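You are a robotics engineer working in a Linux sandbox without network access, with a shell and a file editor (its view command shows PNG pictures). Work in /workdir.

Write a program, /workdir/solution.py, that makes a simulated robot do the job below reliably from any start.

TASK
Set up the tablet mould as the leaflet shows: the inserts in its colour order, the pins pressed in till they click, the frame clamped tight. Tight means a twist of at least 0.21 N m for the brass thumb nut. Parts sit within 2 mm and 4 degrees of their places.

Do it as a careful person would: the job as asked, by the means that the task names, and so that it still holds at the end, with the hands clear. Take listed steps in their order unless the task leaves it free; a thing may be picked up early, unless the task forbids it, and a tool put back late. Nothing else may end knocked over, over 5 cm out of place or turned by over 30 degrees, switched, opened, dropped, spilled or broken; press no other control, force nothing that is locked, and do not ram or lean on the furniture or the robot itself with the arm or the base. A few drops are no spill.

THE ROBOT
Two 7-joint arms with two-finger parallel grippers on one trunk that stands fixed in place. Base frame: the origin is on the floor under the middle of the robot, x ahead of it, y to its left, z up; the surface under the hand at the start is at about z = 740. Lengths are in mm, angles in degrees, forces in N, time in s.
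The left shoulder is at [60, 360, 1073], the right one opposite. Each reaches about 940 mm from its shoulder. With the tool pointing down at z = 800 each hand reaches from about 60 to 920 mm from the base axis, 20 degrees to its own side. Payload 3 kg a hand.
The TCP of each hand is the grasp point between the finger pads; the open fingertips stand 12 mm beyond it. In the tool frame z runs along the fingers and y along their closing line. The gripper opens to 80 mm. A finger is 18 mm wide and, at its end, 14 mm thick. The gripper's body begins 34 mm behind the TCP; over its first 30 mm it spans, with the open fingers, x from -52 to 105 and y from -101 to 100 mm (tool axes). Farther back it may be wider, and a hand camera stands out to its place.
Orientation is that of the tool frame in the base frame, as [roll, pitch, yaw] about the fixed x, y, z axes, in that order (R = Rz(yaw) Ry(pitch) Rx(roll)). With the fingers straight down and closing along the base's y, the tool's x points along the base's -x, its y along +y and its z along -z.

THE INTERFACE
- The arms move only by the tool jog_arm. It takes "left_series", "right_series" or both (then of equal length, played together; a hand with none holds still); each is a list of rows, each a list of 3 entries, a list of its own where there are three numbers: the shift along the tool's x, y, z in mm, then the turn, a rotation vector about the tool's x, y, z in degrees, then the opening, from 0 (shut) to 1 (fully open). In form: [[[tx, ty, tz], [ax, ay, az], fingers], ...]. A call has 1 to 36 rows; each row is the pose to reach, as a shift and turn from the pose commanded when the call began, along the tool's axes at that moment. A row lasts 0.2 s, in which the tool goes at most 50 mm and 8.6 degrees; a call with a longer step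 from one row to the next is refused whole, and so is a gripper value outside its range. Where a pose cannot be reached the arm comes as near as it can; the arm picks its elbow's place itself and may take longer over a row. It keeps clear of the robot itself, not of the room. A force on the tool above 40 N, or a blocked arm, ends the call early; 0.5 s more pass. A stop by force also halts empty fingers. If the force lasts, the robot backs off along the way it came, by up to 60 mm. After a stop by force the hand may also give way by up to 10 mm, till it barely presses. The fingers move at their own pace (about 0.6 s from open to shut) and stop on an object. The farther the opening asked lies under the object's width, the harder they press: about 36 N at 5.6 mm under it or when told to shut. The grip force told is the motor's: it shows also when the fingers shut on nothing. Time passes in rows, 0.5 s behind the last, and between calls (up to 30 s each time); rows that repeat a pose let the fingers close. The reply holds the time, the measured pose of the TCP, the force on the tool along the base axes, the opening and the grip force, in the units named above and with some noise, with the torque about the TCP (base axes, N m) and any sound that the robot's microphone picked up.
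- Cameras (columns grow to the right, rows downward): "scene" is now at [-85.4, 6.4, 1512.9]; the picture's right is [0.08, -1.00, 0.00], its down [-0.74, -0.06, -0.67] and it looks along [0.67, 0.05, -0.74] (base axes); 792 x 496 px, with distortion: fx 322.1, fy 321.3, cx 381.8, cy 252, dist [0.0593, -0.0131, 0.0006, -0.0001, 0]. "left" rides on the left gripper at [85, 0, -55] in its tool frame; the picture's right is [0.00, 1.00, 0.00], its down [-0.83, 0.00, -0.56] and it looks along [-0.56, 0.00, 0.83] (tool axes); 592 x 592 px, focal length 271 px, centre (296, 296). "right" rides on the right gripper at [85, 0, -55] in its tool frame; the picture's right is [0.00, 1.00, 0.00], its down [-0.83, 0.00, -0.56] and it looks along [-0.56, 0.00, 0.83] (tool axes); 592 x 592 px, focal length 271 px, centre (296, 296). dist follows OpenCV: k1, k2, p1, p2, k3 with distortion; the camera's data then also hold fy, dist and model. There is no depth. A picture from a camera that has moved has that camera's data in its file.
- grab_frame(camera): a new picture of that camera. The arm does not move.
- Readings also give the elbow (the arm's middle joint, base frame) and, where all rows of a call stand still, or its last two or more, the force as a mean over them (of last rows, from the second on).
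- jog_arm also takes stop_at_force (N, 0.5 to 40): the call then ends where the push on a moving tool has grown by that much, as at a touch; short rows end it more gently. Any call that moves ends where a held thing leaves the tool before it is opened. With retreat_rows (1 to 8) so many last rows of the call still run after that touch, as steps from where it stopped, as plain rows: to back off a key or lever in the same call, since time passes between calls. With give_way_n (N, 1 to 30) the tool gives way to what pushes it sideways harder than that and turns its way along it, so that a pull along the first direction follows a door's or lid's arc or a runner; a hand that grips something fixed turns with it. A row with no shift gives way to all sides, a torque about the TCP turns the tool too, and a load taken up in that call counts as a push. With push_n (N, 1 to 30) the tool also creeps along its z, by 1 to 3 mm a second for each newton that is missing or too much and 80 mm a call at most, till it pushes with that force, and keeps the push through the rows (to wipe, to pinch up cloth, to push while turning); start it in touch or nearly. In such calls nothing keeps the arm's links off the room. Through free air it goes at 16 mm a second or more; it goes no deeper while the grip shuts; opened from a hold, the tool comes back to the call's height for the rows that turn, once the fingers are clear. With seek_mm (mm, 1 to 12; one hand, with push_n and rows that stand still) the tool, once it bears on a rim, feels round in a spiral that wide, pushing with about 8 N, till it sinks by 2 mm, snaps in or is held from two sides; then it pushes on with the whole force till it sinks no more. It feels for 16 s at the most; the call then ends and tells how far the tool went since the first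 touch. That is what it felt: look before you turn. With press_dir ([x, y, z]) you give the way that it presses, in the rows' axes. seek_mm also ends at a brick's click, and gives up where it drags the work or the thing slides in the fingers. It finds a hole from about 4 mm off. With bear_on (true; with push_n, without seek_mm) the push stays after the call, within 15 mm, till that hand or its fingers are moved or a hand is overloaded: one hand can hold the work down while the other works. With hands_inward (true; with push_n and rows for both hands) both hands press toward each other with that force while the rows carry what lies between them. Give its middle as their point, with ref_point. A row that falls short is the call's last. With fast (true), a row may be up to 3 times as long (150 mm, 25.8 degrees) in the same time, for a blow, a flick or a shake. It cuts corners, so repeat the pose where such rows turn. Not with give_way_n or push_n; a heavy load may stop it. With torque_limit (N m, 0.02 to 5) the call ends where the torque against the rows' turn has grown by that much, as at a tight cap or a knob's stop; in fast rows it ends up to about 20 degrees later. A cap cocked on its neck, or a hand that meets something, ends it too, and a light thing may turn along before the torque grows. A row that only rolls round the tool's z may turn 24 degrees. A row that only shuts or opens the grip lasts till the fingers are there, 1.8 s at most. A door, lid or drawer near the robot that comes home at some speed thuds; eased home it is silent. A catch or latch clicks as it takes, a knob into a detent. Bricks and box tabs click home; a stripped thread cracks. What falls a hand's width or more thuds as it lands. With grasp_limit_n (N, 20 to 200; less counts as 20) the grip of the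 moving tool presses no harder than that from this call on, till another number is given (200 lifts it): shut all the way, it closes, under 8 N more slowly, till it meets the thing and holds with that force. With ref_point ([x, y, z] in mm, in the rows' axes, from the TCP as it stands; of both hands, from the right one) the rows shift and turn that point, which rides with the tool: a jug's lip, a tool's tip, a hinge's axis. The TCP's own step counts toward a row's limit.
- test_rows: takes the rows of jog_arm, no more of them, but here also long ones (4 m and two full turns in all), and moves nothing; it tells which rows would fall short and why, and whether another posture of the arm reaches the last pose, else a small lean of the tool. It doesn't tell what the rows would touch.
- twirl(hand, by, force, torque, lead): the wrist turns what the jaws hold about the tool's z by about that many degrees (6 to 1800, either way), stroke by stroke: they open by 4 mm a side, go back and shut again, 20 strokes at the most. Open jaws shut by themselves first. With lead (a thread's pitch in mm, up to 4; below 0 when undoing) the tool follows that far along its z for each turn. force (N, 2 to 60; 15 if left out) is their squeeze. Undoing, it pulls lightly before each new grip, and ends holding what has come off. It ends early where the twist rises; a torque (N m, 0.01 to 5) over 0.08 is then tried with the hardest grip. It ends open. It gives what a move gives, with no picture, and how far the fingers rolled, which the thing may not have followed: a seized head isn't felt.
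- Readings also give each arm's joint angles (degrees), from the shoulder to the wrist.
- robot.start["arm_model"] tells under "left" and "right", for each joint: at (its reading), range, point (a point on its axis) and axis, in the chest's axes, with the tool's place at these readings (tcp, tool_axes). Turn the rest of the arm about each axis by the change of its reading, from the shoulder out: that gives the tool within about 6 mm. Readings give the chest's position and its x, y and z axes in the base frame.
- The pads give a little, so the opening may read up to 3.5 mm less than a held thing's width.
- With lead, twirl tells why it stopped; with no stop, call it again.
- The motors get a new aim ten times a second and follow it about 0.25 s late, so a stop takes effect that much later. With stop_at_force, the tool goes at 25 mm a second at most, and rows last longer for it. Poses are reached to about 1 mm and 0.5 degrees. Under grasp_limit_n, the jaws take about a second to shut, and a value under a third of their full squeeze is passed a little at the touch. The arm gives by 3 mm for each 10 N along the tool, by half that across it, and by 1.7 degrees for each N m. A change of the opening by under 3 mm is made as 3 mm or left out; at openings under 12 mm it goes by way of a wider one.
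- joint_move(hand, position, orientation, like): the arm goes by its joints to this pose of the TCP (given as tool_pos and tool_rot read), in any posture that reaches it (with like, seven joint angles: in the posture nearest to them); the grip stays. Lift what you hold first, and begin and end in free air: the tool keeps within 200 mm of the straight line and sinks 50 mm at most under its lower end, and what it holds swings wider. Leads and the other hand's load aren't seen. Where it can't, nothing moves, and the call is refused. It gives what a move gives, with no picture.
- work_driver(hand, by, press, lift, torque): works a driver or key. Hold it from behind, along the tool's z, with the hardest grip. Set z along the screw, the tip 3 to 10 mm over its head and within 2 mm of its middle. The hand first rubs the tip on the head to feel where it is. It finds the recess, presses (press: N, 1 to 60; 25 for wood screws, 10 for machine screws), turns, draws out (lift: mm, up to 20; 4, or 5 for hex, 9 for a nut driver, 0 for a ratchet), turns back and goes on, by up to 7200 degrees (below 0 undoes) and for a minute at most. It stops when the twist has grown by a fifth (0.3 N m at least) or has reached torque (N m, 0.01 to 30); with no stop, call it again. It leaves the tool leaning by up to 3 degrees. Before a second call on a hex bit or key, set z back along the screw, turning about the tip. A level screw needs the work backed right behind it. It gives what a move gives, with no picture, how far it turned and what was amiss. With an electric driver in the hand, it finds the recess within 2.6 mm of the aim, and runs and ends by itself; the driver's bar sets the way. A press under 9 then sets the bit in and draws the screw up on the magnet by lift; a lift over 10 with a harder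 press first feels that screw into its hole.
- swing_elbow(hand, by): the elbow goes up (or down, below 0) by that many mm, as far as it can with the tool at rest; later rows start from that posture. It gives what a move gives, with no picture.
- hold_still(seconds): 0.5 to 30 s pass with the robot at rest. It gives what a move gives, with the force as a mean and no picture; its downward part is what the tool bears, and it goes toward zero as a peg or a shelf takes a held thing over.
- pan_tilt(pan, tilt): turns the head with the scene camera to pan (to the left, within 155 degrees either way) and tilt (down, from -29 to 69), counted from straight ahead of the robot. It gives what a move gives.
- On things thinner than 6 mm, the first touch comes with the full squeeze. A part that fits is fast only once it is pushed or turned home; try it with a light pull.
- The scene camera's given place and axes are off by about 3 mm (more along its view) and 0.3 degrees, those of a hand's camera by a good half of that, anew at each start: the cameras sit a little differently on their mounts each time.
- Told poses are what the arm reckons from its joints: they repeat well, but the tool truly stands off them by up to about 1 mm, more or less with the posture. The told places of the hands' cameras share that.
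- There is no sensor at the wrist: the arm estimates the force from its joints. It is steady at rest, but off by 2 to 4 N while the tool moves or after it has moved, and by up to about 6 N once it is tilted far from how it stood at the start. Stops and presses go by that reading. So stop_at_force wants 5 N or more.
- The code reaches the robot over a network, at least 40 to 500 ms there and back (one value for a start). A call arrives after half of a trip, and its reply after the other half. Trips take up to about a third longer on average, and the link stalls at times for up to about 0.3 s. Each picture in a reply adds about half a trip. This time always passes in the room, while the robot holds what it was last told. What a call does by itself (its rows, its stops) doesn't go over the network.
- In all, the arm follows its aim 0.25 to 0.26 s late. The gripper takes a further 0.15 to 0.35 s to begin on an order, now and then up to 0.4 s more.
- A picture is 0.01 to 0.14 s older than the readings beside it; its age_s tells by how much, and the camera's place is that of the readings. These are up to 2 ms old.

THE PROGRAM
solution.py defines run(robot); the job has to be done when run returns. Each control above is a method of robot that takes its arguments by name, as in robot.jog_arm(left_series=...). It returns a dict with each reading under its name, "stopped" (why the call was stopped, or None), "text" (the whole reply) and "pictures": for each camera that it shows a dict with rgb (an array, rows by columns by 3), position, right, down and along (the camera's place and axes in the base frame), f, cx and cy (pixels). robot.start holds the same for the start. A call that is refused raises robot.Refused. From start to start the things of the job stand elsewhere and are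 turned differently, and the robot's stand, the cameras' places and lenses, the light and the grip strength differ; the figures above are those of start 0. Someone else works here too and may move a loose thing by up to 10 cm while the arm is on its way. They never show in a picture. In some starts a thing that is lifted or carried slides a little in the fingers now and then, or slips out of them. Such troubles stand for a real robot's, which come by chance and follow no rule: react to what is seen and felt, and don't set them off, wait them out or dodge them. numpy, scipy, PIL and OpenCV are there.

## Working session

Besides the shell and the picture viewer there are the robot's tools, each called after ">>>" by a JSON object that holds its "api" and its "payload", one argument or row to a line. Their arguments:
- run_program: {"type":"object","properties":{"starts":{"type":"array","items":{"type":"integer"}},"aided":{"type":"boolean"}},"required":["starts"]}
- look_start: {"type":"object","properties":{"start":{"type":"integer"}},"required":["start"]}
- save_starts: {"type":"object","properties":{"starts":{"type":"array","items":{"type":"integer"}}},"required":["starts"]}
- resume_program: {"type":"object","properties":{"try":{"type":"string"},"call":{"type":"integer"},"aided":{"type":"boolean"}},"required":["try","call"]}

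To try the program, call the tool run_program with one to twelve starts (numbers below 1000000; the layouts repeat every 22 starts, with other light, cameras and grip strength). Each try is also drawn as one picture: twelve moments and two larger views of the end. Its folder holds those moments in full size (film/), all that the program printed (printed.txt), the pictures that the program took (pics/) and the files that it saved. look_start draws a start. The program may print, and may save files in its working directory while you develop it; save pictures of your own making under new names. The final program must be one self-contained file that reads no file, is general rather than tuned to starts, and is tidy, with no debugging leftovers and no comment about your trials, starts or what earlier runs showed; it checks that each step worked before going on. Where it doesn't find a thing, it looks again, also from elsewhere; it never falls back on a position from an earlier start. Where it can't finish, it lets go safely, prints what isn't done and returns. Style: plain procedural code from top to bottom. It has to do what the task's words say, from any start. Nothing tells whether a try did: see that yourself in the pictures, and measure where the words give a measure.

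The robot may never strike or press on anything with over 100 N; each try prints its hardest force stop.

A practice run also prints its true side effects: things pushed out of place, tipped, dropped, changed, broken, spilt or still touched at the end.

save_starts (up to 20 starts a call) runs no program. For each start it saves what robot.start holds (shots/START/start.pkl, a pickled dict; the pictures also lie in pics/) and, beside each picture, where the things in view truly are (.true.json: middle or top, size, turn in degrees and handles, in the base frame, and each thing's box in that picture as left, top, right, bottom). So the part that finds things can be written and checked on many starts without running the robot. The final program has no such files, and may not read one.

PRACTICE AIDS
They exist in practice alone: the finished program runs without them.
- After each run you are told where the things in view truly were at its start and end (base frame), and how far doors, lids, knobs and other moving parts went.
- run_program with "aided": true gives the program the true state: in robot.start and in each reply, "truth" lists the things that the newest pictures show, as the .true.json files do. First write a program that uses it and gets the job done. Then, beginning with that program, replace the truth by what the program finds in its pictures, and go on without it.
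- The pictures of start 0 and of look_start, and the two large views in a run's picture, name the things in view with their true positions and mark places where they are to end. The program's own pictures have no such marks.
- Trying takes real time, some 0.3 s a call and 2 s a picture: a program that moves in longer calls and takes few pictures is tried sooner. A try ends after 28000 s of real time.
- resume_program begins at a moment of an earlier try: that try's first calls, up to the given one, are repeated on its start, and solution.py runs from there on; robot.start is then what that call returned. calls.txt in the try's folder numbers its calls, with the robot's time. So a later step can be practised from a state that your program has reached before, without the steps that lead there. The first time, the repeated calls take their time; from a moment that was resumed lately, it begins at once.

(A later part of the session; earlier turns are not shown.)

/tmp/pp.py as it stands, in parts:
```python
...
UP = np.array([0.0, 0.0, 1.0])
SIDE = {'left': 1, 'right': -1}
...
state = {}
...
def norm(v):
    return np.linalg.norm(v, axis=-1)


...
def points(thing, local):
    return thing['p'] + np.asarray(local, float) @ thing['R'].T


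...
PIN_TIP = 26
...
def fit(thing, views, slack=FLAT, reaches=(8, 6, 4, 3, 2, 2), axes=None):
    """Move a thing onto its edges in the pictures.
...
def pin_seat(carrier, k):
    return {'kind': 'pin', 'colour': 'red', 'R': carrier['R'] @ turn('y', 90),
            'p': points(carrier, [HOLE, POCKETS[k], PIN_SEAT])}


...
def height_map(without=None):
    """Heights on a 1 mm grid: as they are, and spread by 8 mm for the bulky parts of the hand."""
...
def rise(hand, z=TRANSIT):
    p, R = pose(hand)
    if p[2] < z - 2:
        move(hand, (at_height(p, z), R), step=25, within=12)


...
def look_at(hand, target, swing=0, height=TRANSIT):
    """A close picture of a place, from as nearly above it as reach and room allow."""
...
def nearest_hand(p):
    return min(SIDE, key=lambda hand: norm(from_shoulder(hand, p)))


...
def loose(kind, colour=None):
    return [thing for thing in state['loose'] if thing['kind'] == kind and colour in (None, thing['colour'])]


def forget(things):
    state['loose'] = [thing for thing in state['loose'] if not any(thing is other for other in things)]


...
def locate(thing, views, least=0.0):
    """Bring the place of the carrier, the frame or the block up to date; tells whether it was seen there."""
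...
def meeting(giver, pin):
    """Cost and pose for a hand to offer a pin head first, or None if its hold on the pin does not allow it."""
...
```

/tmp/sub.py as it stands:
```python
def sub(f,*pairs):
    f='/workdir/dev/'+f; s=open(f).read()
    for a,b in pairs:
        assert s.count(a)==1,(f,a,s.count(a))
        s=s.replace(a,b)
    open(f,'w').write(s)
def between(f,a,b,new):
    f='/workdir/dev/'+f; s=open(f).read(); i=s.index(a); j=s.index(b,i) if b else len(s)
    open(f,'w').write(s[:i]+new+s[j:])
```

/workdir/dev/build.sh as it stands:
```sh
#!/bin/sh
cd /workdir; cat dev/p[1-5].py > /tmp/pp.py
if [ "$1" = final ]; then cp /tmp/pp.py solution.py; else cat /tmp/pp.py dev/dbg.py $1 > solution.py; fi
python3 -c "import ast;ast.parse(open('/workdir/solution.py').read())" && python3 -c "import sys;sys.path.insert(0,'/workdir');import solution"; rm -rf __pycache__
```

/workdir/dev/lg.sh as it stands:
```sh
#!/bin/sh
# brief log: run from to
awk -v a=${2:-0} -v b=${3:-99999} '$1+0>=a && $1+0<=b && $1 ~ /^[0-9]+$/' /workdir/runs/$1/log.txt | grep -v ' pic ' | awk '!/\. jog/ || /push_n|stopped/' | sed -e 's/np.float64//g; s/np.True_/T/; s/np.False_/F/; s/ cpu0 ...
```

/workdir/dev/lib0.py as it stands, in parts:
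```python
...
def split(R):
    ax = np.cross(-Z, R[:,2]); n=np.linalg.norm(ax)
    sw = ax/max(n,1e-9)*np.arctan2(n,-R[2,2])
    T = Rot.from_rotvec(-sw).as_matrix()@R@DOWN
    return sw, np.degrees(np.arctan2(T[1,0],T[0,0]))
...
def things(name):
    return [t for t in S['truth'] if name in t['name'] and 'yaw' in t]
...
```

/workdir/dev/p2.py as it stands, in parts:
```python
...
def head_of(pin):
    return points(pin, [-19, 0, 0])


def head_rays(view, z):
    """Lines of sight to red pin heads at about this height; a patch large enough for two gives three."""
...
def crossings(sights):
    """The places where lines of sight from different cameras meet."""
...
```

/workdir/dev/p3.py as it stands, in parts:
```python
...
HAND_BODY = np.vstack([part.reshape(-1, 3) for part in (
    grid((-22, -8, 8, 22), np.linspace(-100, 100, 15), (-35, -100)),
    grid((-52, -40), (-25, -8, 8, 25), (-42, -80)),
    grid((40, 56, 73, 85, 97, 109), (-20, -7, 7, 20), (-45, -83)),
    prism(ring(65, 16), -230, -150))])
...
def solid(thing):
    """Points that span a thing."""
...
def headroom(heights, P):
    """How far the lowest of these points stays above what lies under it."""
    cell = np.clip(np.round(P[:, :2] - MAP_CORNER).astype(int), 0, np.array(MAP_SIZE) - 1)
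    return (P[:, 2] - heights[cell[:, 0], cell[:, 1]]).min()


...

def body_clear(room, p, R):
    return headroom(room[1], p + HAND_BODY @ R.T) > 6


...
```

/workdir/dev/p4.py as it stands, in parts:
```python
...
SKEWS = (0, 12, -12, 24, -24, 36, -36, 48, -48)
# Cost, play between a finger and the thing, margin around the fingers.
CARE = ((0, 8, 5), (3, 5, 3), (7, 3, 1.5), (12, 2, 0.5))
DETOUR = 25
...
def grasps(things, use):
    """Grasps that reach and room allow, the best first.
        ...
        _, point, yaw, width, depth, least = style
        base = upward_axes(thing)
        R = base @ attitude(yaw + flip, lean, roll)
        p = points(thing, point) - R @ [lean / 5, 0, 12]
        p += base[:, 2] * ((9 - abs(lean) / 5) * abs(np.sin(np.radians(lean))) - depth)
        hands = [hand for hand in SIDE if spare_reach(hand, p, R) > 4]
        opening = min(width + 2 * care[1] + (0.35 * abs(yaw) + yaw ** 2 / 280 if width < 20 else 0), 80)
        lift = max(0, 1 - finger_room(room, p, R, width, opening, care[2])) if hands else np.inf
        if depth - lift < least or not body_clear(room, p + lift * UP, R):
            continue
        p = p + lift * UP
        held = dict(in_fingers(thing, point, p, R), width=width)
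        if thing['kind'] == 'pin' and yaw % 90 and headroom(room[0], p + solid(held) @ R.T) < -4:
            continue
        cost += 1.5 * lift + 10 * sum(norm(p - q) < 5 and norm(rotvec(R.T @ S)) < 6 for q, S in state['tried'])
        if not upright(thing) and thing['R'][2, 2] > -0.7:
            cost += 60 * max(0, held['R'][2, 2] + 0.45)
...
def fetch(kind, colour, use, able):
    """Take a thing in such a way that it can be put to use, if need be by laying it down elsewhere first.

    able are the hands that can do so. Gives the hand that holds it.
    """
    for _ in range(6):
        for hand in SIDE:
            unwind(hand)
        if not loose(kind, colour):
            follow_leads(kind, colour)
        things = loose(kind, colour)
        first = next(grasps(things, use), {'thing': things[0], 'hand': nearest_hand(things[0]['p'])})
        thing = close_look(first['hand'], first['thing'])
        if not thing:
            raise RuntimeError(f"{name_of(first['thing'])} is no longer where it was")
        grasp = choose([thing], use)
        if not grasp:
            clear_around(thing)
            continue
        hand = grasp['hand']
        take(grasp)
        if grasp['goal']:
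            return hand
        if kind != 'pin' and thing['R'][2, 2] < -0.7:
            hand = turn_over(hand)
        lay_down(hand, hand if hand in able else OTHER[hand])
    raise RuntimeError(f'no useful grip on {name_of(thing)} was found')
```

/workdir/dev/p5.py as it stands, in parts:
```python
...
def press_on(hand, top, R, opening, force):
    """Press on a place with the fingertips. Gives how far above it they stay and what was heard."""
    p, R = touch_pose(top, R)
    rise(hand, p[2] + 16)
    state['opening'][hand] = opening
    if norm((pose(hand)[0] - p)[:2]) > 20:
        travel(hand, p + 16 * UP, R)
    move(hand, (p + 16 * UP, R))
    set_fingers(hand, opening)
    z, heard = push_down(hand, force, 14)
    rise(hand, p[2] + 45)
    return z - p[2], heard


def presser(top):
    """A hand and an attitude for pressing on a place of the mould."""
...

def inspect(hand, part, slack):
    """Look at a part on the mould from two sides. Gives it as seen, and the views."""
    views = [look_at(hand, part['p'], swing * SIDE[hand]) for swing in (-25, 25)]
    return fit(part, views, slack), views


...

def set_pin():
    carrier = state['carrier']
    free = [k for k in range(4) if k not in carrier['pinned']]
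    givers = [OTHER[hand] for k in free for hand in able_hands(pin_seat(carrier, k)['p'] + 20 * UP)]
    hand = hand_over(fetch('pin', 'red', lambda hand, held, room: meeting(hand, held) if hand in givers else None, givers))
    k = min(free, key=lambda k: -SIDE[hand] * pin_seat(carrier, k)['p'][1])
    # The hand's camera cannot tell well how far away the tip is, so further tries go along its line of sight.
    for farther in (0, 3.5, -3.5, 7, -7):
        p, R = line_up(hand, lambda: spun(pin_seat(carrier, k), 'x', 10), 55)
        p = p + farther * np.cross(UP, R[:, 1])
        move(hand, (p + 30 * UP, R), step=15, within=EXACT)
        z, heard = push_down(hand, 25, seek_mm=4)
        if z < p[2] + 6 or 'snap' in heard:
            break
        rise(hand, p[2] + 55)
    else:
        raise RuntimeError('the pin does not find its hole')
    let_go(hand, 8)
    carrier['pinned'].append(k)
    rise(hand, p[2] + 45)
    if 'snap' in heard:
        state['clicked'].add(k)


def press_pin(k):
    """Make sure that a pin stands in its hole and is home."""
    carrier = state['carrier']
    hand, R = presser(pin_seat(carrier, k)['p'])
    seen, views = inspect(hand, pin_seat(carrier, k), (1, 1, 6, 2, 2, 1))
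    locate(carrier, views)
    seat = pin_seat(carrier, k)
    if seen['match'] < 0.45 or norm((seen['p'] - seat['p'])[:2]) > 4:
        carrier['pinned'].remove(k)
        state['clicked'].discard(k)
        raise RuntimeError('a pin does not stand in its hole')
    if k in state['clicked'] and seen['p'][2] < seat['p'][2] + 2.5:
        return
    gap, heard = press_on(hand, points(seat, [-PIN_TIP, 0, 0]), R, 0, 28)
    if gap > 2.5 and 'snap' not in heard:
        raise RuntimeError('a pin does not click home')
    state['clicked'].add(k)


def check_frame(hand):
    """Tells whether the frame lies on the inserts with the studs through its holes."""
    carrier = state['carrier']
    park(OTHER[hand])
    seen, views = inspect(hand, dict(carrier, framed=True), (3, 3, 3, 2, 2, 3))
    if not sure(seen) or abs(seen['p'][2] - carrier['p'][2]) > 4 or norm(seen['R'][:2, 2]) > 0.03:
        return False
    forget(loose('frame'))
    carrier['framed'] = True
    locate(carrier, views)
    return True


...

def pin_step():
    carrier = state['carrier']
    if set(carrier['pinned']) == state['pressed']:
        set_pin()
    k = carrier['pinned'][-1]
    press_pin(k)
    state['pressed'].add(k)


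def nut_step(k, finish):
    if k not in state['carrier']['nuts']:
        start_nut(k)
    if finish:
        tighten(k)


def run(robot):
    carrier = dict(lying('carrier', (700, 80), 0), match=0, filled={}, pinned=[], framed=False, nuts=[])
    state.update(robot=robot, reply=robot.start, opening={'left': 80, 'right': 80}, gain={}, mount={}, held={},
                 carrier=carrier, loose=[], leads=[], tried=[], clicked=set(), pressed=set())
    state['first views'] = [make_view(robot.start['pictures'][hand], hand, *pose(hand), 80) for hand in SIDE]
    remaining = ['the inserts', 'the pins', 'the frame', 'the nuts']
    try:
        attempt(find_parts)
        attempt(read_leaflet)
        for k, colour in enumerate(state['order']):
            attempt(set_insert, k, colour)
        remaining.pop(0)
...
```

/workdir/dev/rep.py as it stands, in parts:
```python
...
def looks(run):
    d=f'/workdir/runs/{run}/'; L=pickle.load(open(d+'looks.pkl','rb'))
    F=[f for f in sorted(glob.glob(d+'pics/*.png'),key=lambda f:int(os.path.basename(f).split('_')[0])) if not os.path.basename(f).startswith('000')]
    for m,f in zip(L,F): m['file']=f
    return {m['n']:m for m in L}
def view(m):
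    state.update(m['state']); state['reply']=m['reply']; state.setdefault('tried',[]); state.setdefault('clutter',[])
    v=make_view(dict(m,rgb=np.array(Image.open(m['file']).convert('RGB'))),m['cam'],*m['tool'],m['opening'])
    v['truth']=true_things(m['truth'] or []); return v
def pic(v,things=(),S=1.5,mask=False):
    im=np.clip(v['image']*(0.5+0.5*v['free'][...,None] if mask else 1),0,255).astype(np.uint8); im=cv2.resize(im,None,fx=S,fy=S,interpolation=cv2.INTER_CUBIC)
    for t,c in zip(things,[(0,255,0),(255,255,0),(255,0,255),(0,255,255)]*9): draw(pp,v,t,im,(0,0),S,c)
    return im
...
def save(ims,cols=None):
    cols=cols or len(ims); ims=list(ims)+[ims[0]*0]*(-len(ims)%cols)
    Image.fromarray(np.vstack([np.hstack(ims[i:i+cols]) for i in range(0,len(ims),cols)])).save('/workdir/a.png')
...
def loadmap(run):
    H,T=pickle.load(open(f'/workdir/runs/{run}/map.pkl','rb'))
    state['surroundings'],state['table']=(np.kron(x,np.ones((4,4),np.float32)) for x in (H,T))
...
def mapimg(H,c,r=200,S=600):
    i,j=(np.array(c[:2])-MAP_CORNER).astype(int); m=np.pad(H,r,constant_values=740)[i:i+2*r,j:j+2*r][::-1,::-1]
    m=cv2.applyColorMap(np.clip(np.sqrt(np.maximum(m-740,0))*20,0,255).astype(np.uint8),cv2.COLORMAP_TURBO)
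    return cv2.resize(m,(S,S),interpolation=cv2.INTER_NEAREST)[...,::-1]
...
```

```bash
cd /workdir/dev; cat > /tmp/e3.py <<'EOF'
exec(open('/tmp/sub.py').read())
sub('p5.py',
("""def set_pin():
    carrier = state['carrier']
""","""def set_pin():
    \"\"\"Push a pin into a free hole; tells whether it clicked.\"\"\"
    carrier = state['carrier']
"""),
("    k = min(free, key=lambda k: -SIDE[hand] * pin_seat(carrier, k)['p'][1])","    k = state['hole'] = min(free, key=lambda k: -SIDE[hand] * pin_seat(carrier, k)['p'][1])"),
("""    carrier['pinned'].append(k)
    rise(hand, p[2] + 45)
    if 'snap' in heard:
        state['clicked'].add(k)
""","""    rise(hand, p[2] + 45)
    return 'snap' in heard
"""),
("""def inspect(hand, part, slack):
    \"\"\"Look at a part on the mould from two sides. Gives it as seen, and the views.\"\"\"
    views = [look_at(hand, part['p'], swing * SIDE[hand]) for swing in (-25, 25)]
    return fit(part, views, slack), views
""","""def two_views(hand, place):
    return [look_at(hand, place, swing * SIDE[hand]) for swing in (-25, 25)]


def inspect(hand, part, slack):
    \"\"\"Look at a part on the mould from two sides. Gives it as seen, and the views.\"\"\"
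    views = two_views(hand, part['p'])
    return fit(part, views, slack), views
"""),
("pinned=[], framed=False, nuts=[])","pinned=[], framed=False, nuts=[])"),
("clicked=set(), pressed=set())","hole=None)"))
between('p5.py',"def press_pin(k):","def check_frame",'''def press_pin(k, clicked):
    """Tells whether a pin stands in this hole, and sees to it that it is home."""
    carrier = state['carrier']
    hand, R = presser(pin_seat(carrier, k)['p'])
    views = two_views(hand, pin_seat(carrier, k)['p'])
    home = head_of(pin_seat(carrier, k))
    heads = crossings([sight for view in views for sight in head_rays(view, home[2])])
    head = min(heads, key=lambda head: norm(head - home), default=None)
    if head is None or norm((head - home)[:2]) > 10 or not -4 < head[2] - home[2] < 16:
        return False
    forget([pin for pin in loose('pin') if norm(head_of(pin) - head) < 15])
    locate(carrier, views)
    if not clicked or head[2] > home[2] + 2.5:
        top = points(pin_seat(carrier, k), [-PIN_TIP, 0, 0])
        gap, heard = press_on(hand, top, R, 0, 28)
        if abs(gap) > 2.5 and 'snap' not in heard:
            raise RuntimeError('a pin does not click home')
    carrier['pinned'].append(k)
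    return True


''')
between('p5.py',"def pin_step():","def nut_step",'''def pin_step():
    """Set one more pin. After a mishap the hole that was aimed at is looked at first."""
    if state['hole'] is None or not press_pin(state['hole'], False):
        clicked = set_pin()
        if not press_pin(state['hole'], clicked):
            raise RuntimeError('a pin does not stand in its hole')
    state['hole'] = None


''')
EOF
python3 /tmp/e3.py; grep -n "clicked\|pressed" p*.py; for r in ../runs/02*; do awk -v r=$(basename $r) '/press_pin \(/{f=1} /set_pin|set_frame/{f=0} f&&/= press_on/{print r,$0}' $r/log.txt; done | sed 's/np.float64//; s/  */ /g'; W=170 ./lg.sh 025_start34 291 345
```

```text
p5.py:162:    """Push a pin into a free hole; tells whether it clicked."""
p5.py:184:def press_pin(k, clicked):
p5.py:196:    if not clicked or head[2] > home[2] + 2.5:
p5.py:422:        clicked = set_pin()
p5.py:423:        if not press_pin(state['hole'], clicked):
 292 467.3 joints [-65.6, -25.3, 47.2, 159.0, 28.2, 42.5, -42.6] [-9.1, -19.0, -14.4, 160.2, -7.4, 38.3, -17.2]
 292 467.3 . joi l 0 [401. 500. 941.] y-0.2 t0.1 F [-0.3 2.2 1. ] w 80.0 {'hand': 'left', 'position': [400.8, 499.8, 940.3], 'orientation': [180, 0, 180], 'like': [5.7, -
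 292 467.3 close_look ('left', 'pin[726.5 210.2 746.4] h128 s-5 m0.79 ERR[-1.5 1.2 0.4] tilt84')
 298 478.5 = locate (True, 'carrier[625.3 138.6 751. ] h-0 s0 m0.74 ERR[-0.7 -0.4 0. ] dy-0.4 tilt0', '0.68')
 298 478.5 = close_look pin[728.6 208.7 743.2] h128 s-7 m0.81 ERR[ 0.6 -0.3 -2.8] tilt84
 298 478.5 = choose NONE cpu3.9
 298 478.5 clear_around 
 298 478.5 drag 
 298 478.5 !! drag RuntimeError('there is no way to take the red pin')
 298 478.5 !! clear_around RuntimeError('there is no way to take the red pin')
 298 478.5 !! set_pin RuntimeError('there is no way to take the red pin')
 298 478.5 free_hands 
 298 478.5 survey ((40, -50, 12),)
 306 493.3 = survey {'left': array([ 0.2, -0.3, -4.1]), 'right': array([-1.2, 0.3, -0.9])}
 306 493.3 set_pin 
 306 493.3 close_look ('left', 'pin[725.4 210. 746.9] h130 s-2 m0.80 ERR[-2.6 1. 0.9] tilt84')
 313 510.7 = locate (True, 'carrier[625.6 138.9 751. ] h-0 s0 m0.79 ERR[-0.4 -0.1 0. ] dy-0.3 tilt0', '0.73')
 313 510.7 = close_look pin[728.9 209. 743.5] h127 s-8 m0.79 ERR[ 0.9 -0. -2.5] tilt84
 313 510.7 = choose NONE cpu3.8
 313 510.7 clear_around 
 313 510.7 drag 
 313 510.7 !! drag RuntimeError('there is no way to take the red pin')
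 313 510.7 !! clear_around RuntimeError('there is no way to take the red pin')
 313 510.7 !! set_pin RuntimeError('there is no way to take the red pin')
 313 510.7 free_hands 
 313 510.7 survey ((-10, 50, -12),)
 321 526.1 = survey {'left': array([ 0.2, -0.3, -4.1]), 'right': array([-1.2, 0.3, -0.9])}
 321 526.1 set_pin 
 321 526.1 close_look ('left', 'pin[725.9 209.5 745.4] h127 s-8 m0.79 ERR[-2.1 0.5 -0.6] tilt84')
 328 544.2 = locate (True, 'carrier[625.4 138.6 751. ] h-0 s0 m0.77 ERR[-0.6 -0.4 0. ] dy-0.4 tilt0', '0.75')
 328 544.2 = close_look pin[728.7 208.8 743.7] h128 s-7 m0.82 ERR[ 0.7 -0.2 -2.3] tilt84
 328 544.2 = choose NONE cpu3.9
 328 544.2 clear_around 
 328 544.2 drag 
 328 544.2 !! drag RuntimeError('there is no way to take the red pin')
 328 544.2 !! clear_around RuntimeError('there is no way to take the red pin')
 328 544.2 !! set_pin RuntimeError('there is no way to take the red pin')
 328 544.2 free_hands 
 328 544.2 survey ((70, 20, 0),)
 336 560.0 = survey {'left': array([ 0.2, -0.3, -4.1]), 'right': array([-1.2, 0.3, -0.9])}
 336 560.0 set_pin 
 336 560.0 close_look ('left', 'pin[725.8 209.9 746.7] h130 s-4 m0.80 ERR[-2.2 0.9 0.7] tilt84')
 343 578.2 = locate (True, 'carrier[625.6 139. 751. ] h-0 s0 m0.77 ERR[-0.4 0. 0. ] dy-0.3 tilt0', '0.77')
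 343 578.2 = close_look pin[728.6 209.2 744.4] h128 s-7 m0.78 ERR[ 0.6 0.2 -1.6] tilt84
 343 578.2 = choose NONE cpu4.1
 343 578.2 clear_around 
 343 578.2 drag 
 343 578.2 !! drag RuntimeError('there is no way to take the red pin')
 343 578.2 !! clear_around RuntimeError('there is no way to take the red pin')
 343 578.2 !! set_pin RuntimeError('there is no way to take the red pin')
 343 578.2 free_hands 
 343 578.2 survey ((0, 0, 0),)
```

```bash
cd /workdir/dev; cat > /tmp/d1.py <<'EOF'
exec(open('/workdir/dev/rep.py').read())
L=looks('025_start34'); ns=[n for n in L if 290<n<=298]; print(ns)
vs=[view(L[n]) for n in ns]; loadmap('025_start34')
print([(u['name'],u['centre'],u['size'],u.get('yaw')) for u in L[ns[-1]]['truth'] if 'leaf' in u['name']])
pin=[t for t in state['loose'] if t['kind']=='pin'][0]; print(pin['p'])
H=height_map(pin)[0]
print(H[np.arange(720,900,10)-300,209+700]-740)
im=mapimg(height_map()[0],pin['p'],S=592)
save([pic(vs[0],[pin],S=1),pic(vs[1],[pin],S=1),im])
EOF
python3 /tmp/d1.py
```

```text
[295, 298]
[('tablet mould leaflet', [867.0, 209.0, 873.0], [420.0, 193.0, 265.0], -90.0)]
[726.5 210.2 746.4]
[  0.   0.   0.   0.   0.  16.  40.  56.  80.  96. 120. 136. 160. 176. 200. 216. 240. 256.]
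```

View /workdir/a.png

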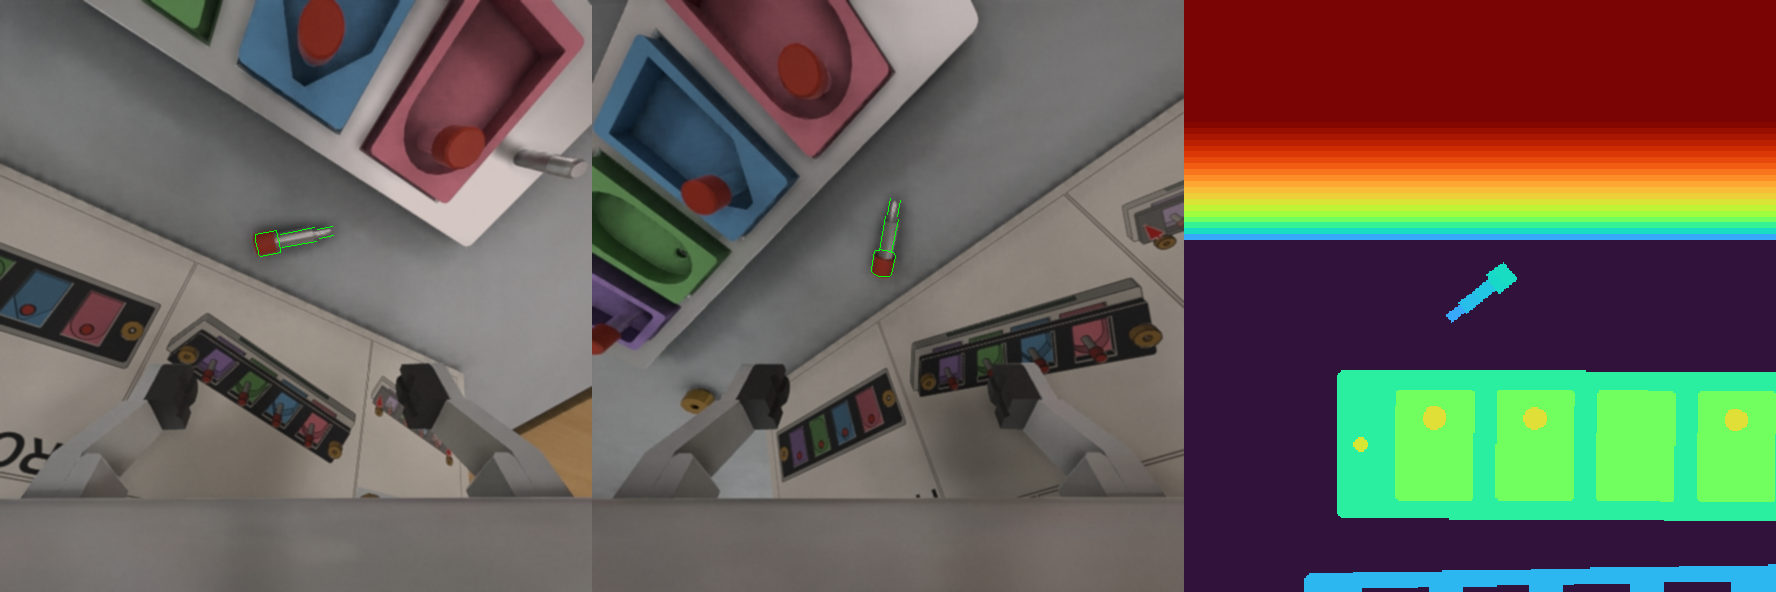

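```bash
cd /workdir/dev; cat > /tmp/e4.py <<'EOF'
exec(open('/tmp/sub.py').read())
sub('p3.py',
('''def body_clear(room, p, R):
    return headroom(room[1], p + HAND_BODY @ R.T) > 6
''','''def body_clear(room, p, R, closely=False):
    body = p + HAND_BODY @ R.T
    return headroom(room[0], body) > 3 if closely else headroom(room[1], body) > 6
'''))
sub('p4.py',
("""# Cost, play between a finger and the thing, margin around the fingers.
CARE = ((0, 8, 5), (3, 5, 3), (7, 3, 1.5), (12, 2, 0.5))""","""# Cost, play between a finger and the thing, margin around the fingers, whether the hand's body may pass things closely.
CARE = ((0, 8, 5, False), (3, 5, 3, False), (7, 3, 1.5, False), (12, 2, 0.5, False), (30, 4, 2, True))"""),
("not body_clear(room, p + lift * UP, R):","not body_clear(room, p + lift * UP, R, care[3]):"))
EOF
python3 /tmp/e4.py; cat > /tmp/b3.py <<'EOF'
exec(open('/workdir/dev/rep.py').read())
import copy
runs={}
for run in sorted(os.listdir('/workdir/runs')):
    if run[:3]>='019': runs[int(run.split('start')[1])%22]=run
for lay,run in sorted(runs.items()):
    if lay%2!=int(sys.argv[1]): continue
    L=looks(run); ns=[n for n,m in L.items() if 'set_pin' in m['callers']]
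    if not ns: print(lay,run,'no pins'); continue
    view(L[ns[0]]); loadmap(run); state['held']={}; st0=copy.deepcopy(L[ns[0]]['state']); out=''
    for i,t in enumerate(st0['loose']):
        if t['kind'] not in('pin','nut'): continue
        state.update(copy.deepcopy(st0)); t=state['loose'][i]; c=state['carrier']
        if norm(solid(c)-t['p']).min()>140: continue
        forget([u for u in state['loose'] if u is not t and u['kind'] in (('pin',) if t['kind']=='pin' else ('pin','frame'))])
        r=[]
        for full in (0,1):
            c['pinned']=[0,1,2,3] if full or t['kind']=='nut' else []; c['framed']=t['kind']=='nut'
            use=(lambda h,held,room: meeting(h,held)) if t['kind']=='pin' else (lambda h,held,room:(0,0,0) if held['R'][2,2]<-0.998 else None)
            g=next(grasps([t],use),None)
            r.append('NONE' if not g else '%.0f%s'%(g['cost'],'' if g['goal'] else 'R'))
            if t['kind']=='nut': break
        out+=' | %s(%.0f,%.0f) '%(t['kind'],*(t['p']-c['p'])[:2])+'>'.join(r)
    print(lay,run,out,flush=True)
EOF
(python3 /tmp/b3.py 0 > /tmp/o0 & python3 /tmp/b3.py 1 > /tmp/o1; wait); sort -n /tmp/o0 /tmp/o1
```

```text
0 025_start22  | nut(82,-276) 0 | nut(108,-105) 0 | pin(-164,-56) 6>6 | pin(-185,26) 5>5 | pin(164,-219) 16>16
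1 021_start1  | nut(-28,-258) 0 | pin(106,-228) 16>16 | pin(-116,-200) 44R>44R | pin(87,-155) 49R>62R | pin(80,-169) 31R>31R
2 021_start2  | pin(-156,-98) 6>6
3 020_start3 no pins
4 022_start4  | nut(-6,-268) 0 | pin(-176,-194) 11>11 | pin(119,-123) 43R>49R
5 022_start5  | pin(-63,-296) 6>6 | pin(-80,-224) 50R>50R | pin(7,-242) 5>5 | pin(-99,-198) 10>10
6 024_start28  | nut(22,-244) 0 | pin(101,-14) 4>11 | pin(85,-279) 5>5
7 025_start29  | nut(24,-214) 30R | pin(-131,-76) 8>8 | pin(-157,-95) 9>9
8 025_start52  | nut(138,-197) 35R | pin(-55,-269) 2>2
9 022_start9  | pin(54,-250) 35R>35R | pin(-45,-275) 6>6
10 024_start32  | nut(50,-263) 0 | pin(-86,-250) 23>23
11 025_start33  | nut(-35,-254) 0 | pin(104,-284) 18>18 | pin(-98,-144) 3>3
12 025_start34  | nut(106,-193) 0 | pin(102,71) 16>42 | pin(-16,-254) 3>3
13 025_start35  | nut(92,-267) 41R | pin(-36,-243) 13>13
14 025_start36  | nut(-67,-224) 0 | pin(62,-272) 9>9 | pin(-103,-135) 14>14
15 023_start37  | nut(65,-210) 32R | nut(-97,-263) 0 | pin(-90,89) NONE>NONE | pin(-65,-210) 6>6 | pin(-104,-72) 6>6
16 023_start38  | nut(97,50) 27R | pin(-173,-7) 8>8 | pin(-107,49) 13>13 | pin(-46,-305) 11>11 | pin(-181,-201) 5>5
17 020_start17  | nut(70,-214) 0 | pin(-183,-54) 34R>34R | pin(13,-263) 15>15 | pin(83,-135) 6>7
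18 022_start18  | pin(49,-240) 11>11 | pin(-136,-69) 2>2 | pin(-91,-175) 3>3 | pin(-61,-247) 3>3 | pin(-126,-63) 16>16 | pin(-131,-75) 5>5
19 025_start41  | nut(138,-200) 0 | nut(106,-93) 32 | pin(11,-228) 2>2 | pin(82,-277) 4>4 | pin(88,99) 15>35R
20 023_start42  | pin(-166,-215) 5>5 | pin(-27,-225) 13>13
21 024_start65  | nut(33,-231) 27R | pin(-117,-156) 3>3 | pin(-138,-29) 18>18 | pin(-126,29) NONE>NONE | pin(-29,-240) 30R>30R
```

```bash
cd /workdir/dev; cat > /tmp/e5.py <<'EOF'
exec(open('/tmp/sub.py').read())
sub('p4.py',
("""        first = next(grasps(things, use), {'thing': things[0], 'hand': nearest_hand(things[0]['p'])})
""","""        # What lies beside the carrier comes first, since the mould grows taller with each part.
        beside = [thing for thing in things if norm(solid(state['carrier']) - thing['p']).min() < 70]
        first = next(itertools.chain(grasps(beside, use), grasps(things, use)),
                     {'thing': things[0], 'hand': nearest_hand(things[0]['p'])})
"""))
EOF
python3 /tmp/e5.py; cp /tmp/x3.py /tmp/x4.py; cat >> /tmp/x4.py <<'EOF'

_pd = push_down
def push_down(hand, force, rows=6, **options):
    if force == 25 and len(state['carrier']['pinned']) == 1: force = 8
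    return _pd(hand, force, rows, **options)
EOF
./build.sh /tmp/x4.py
```

```text
(no output)
```

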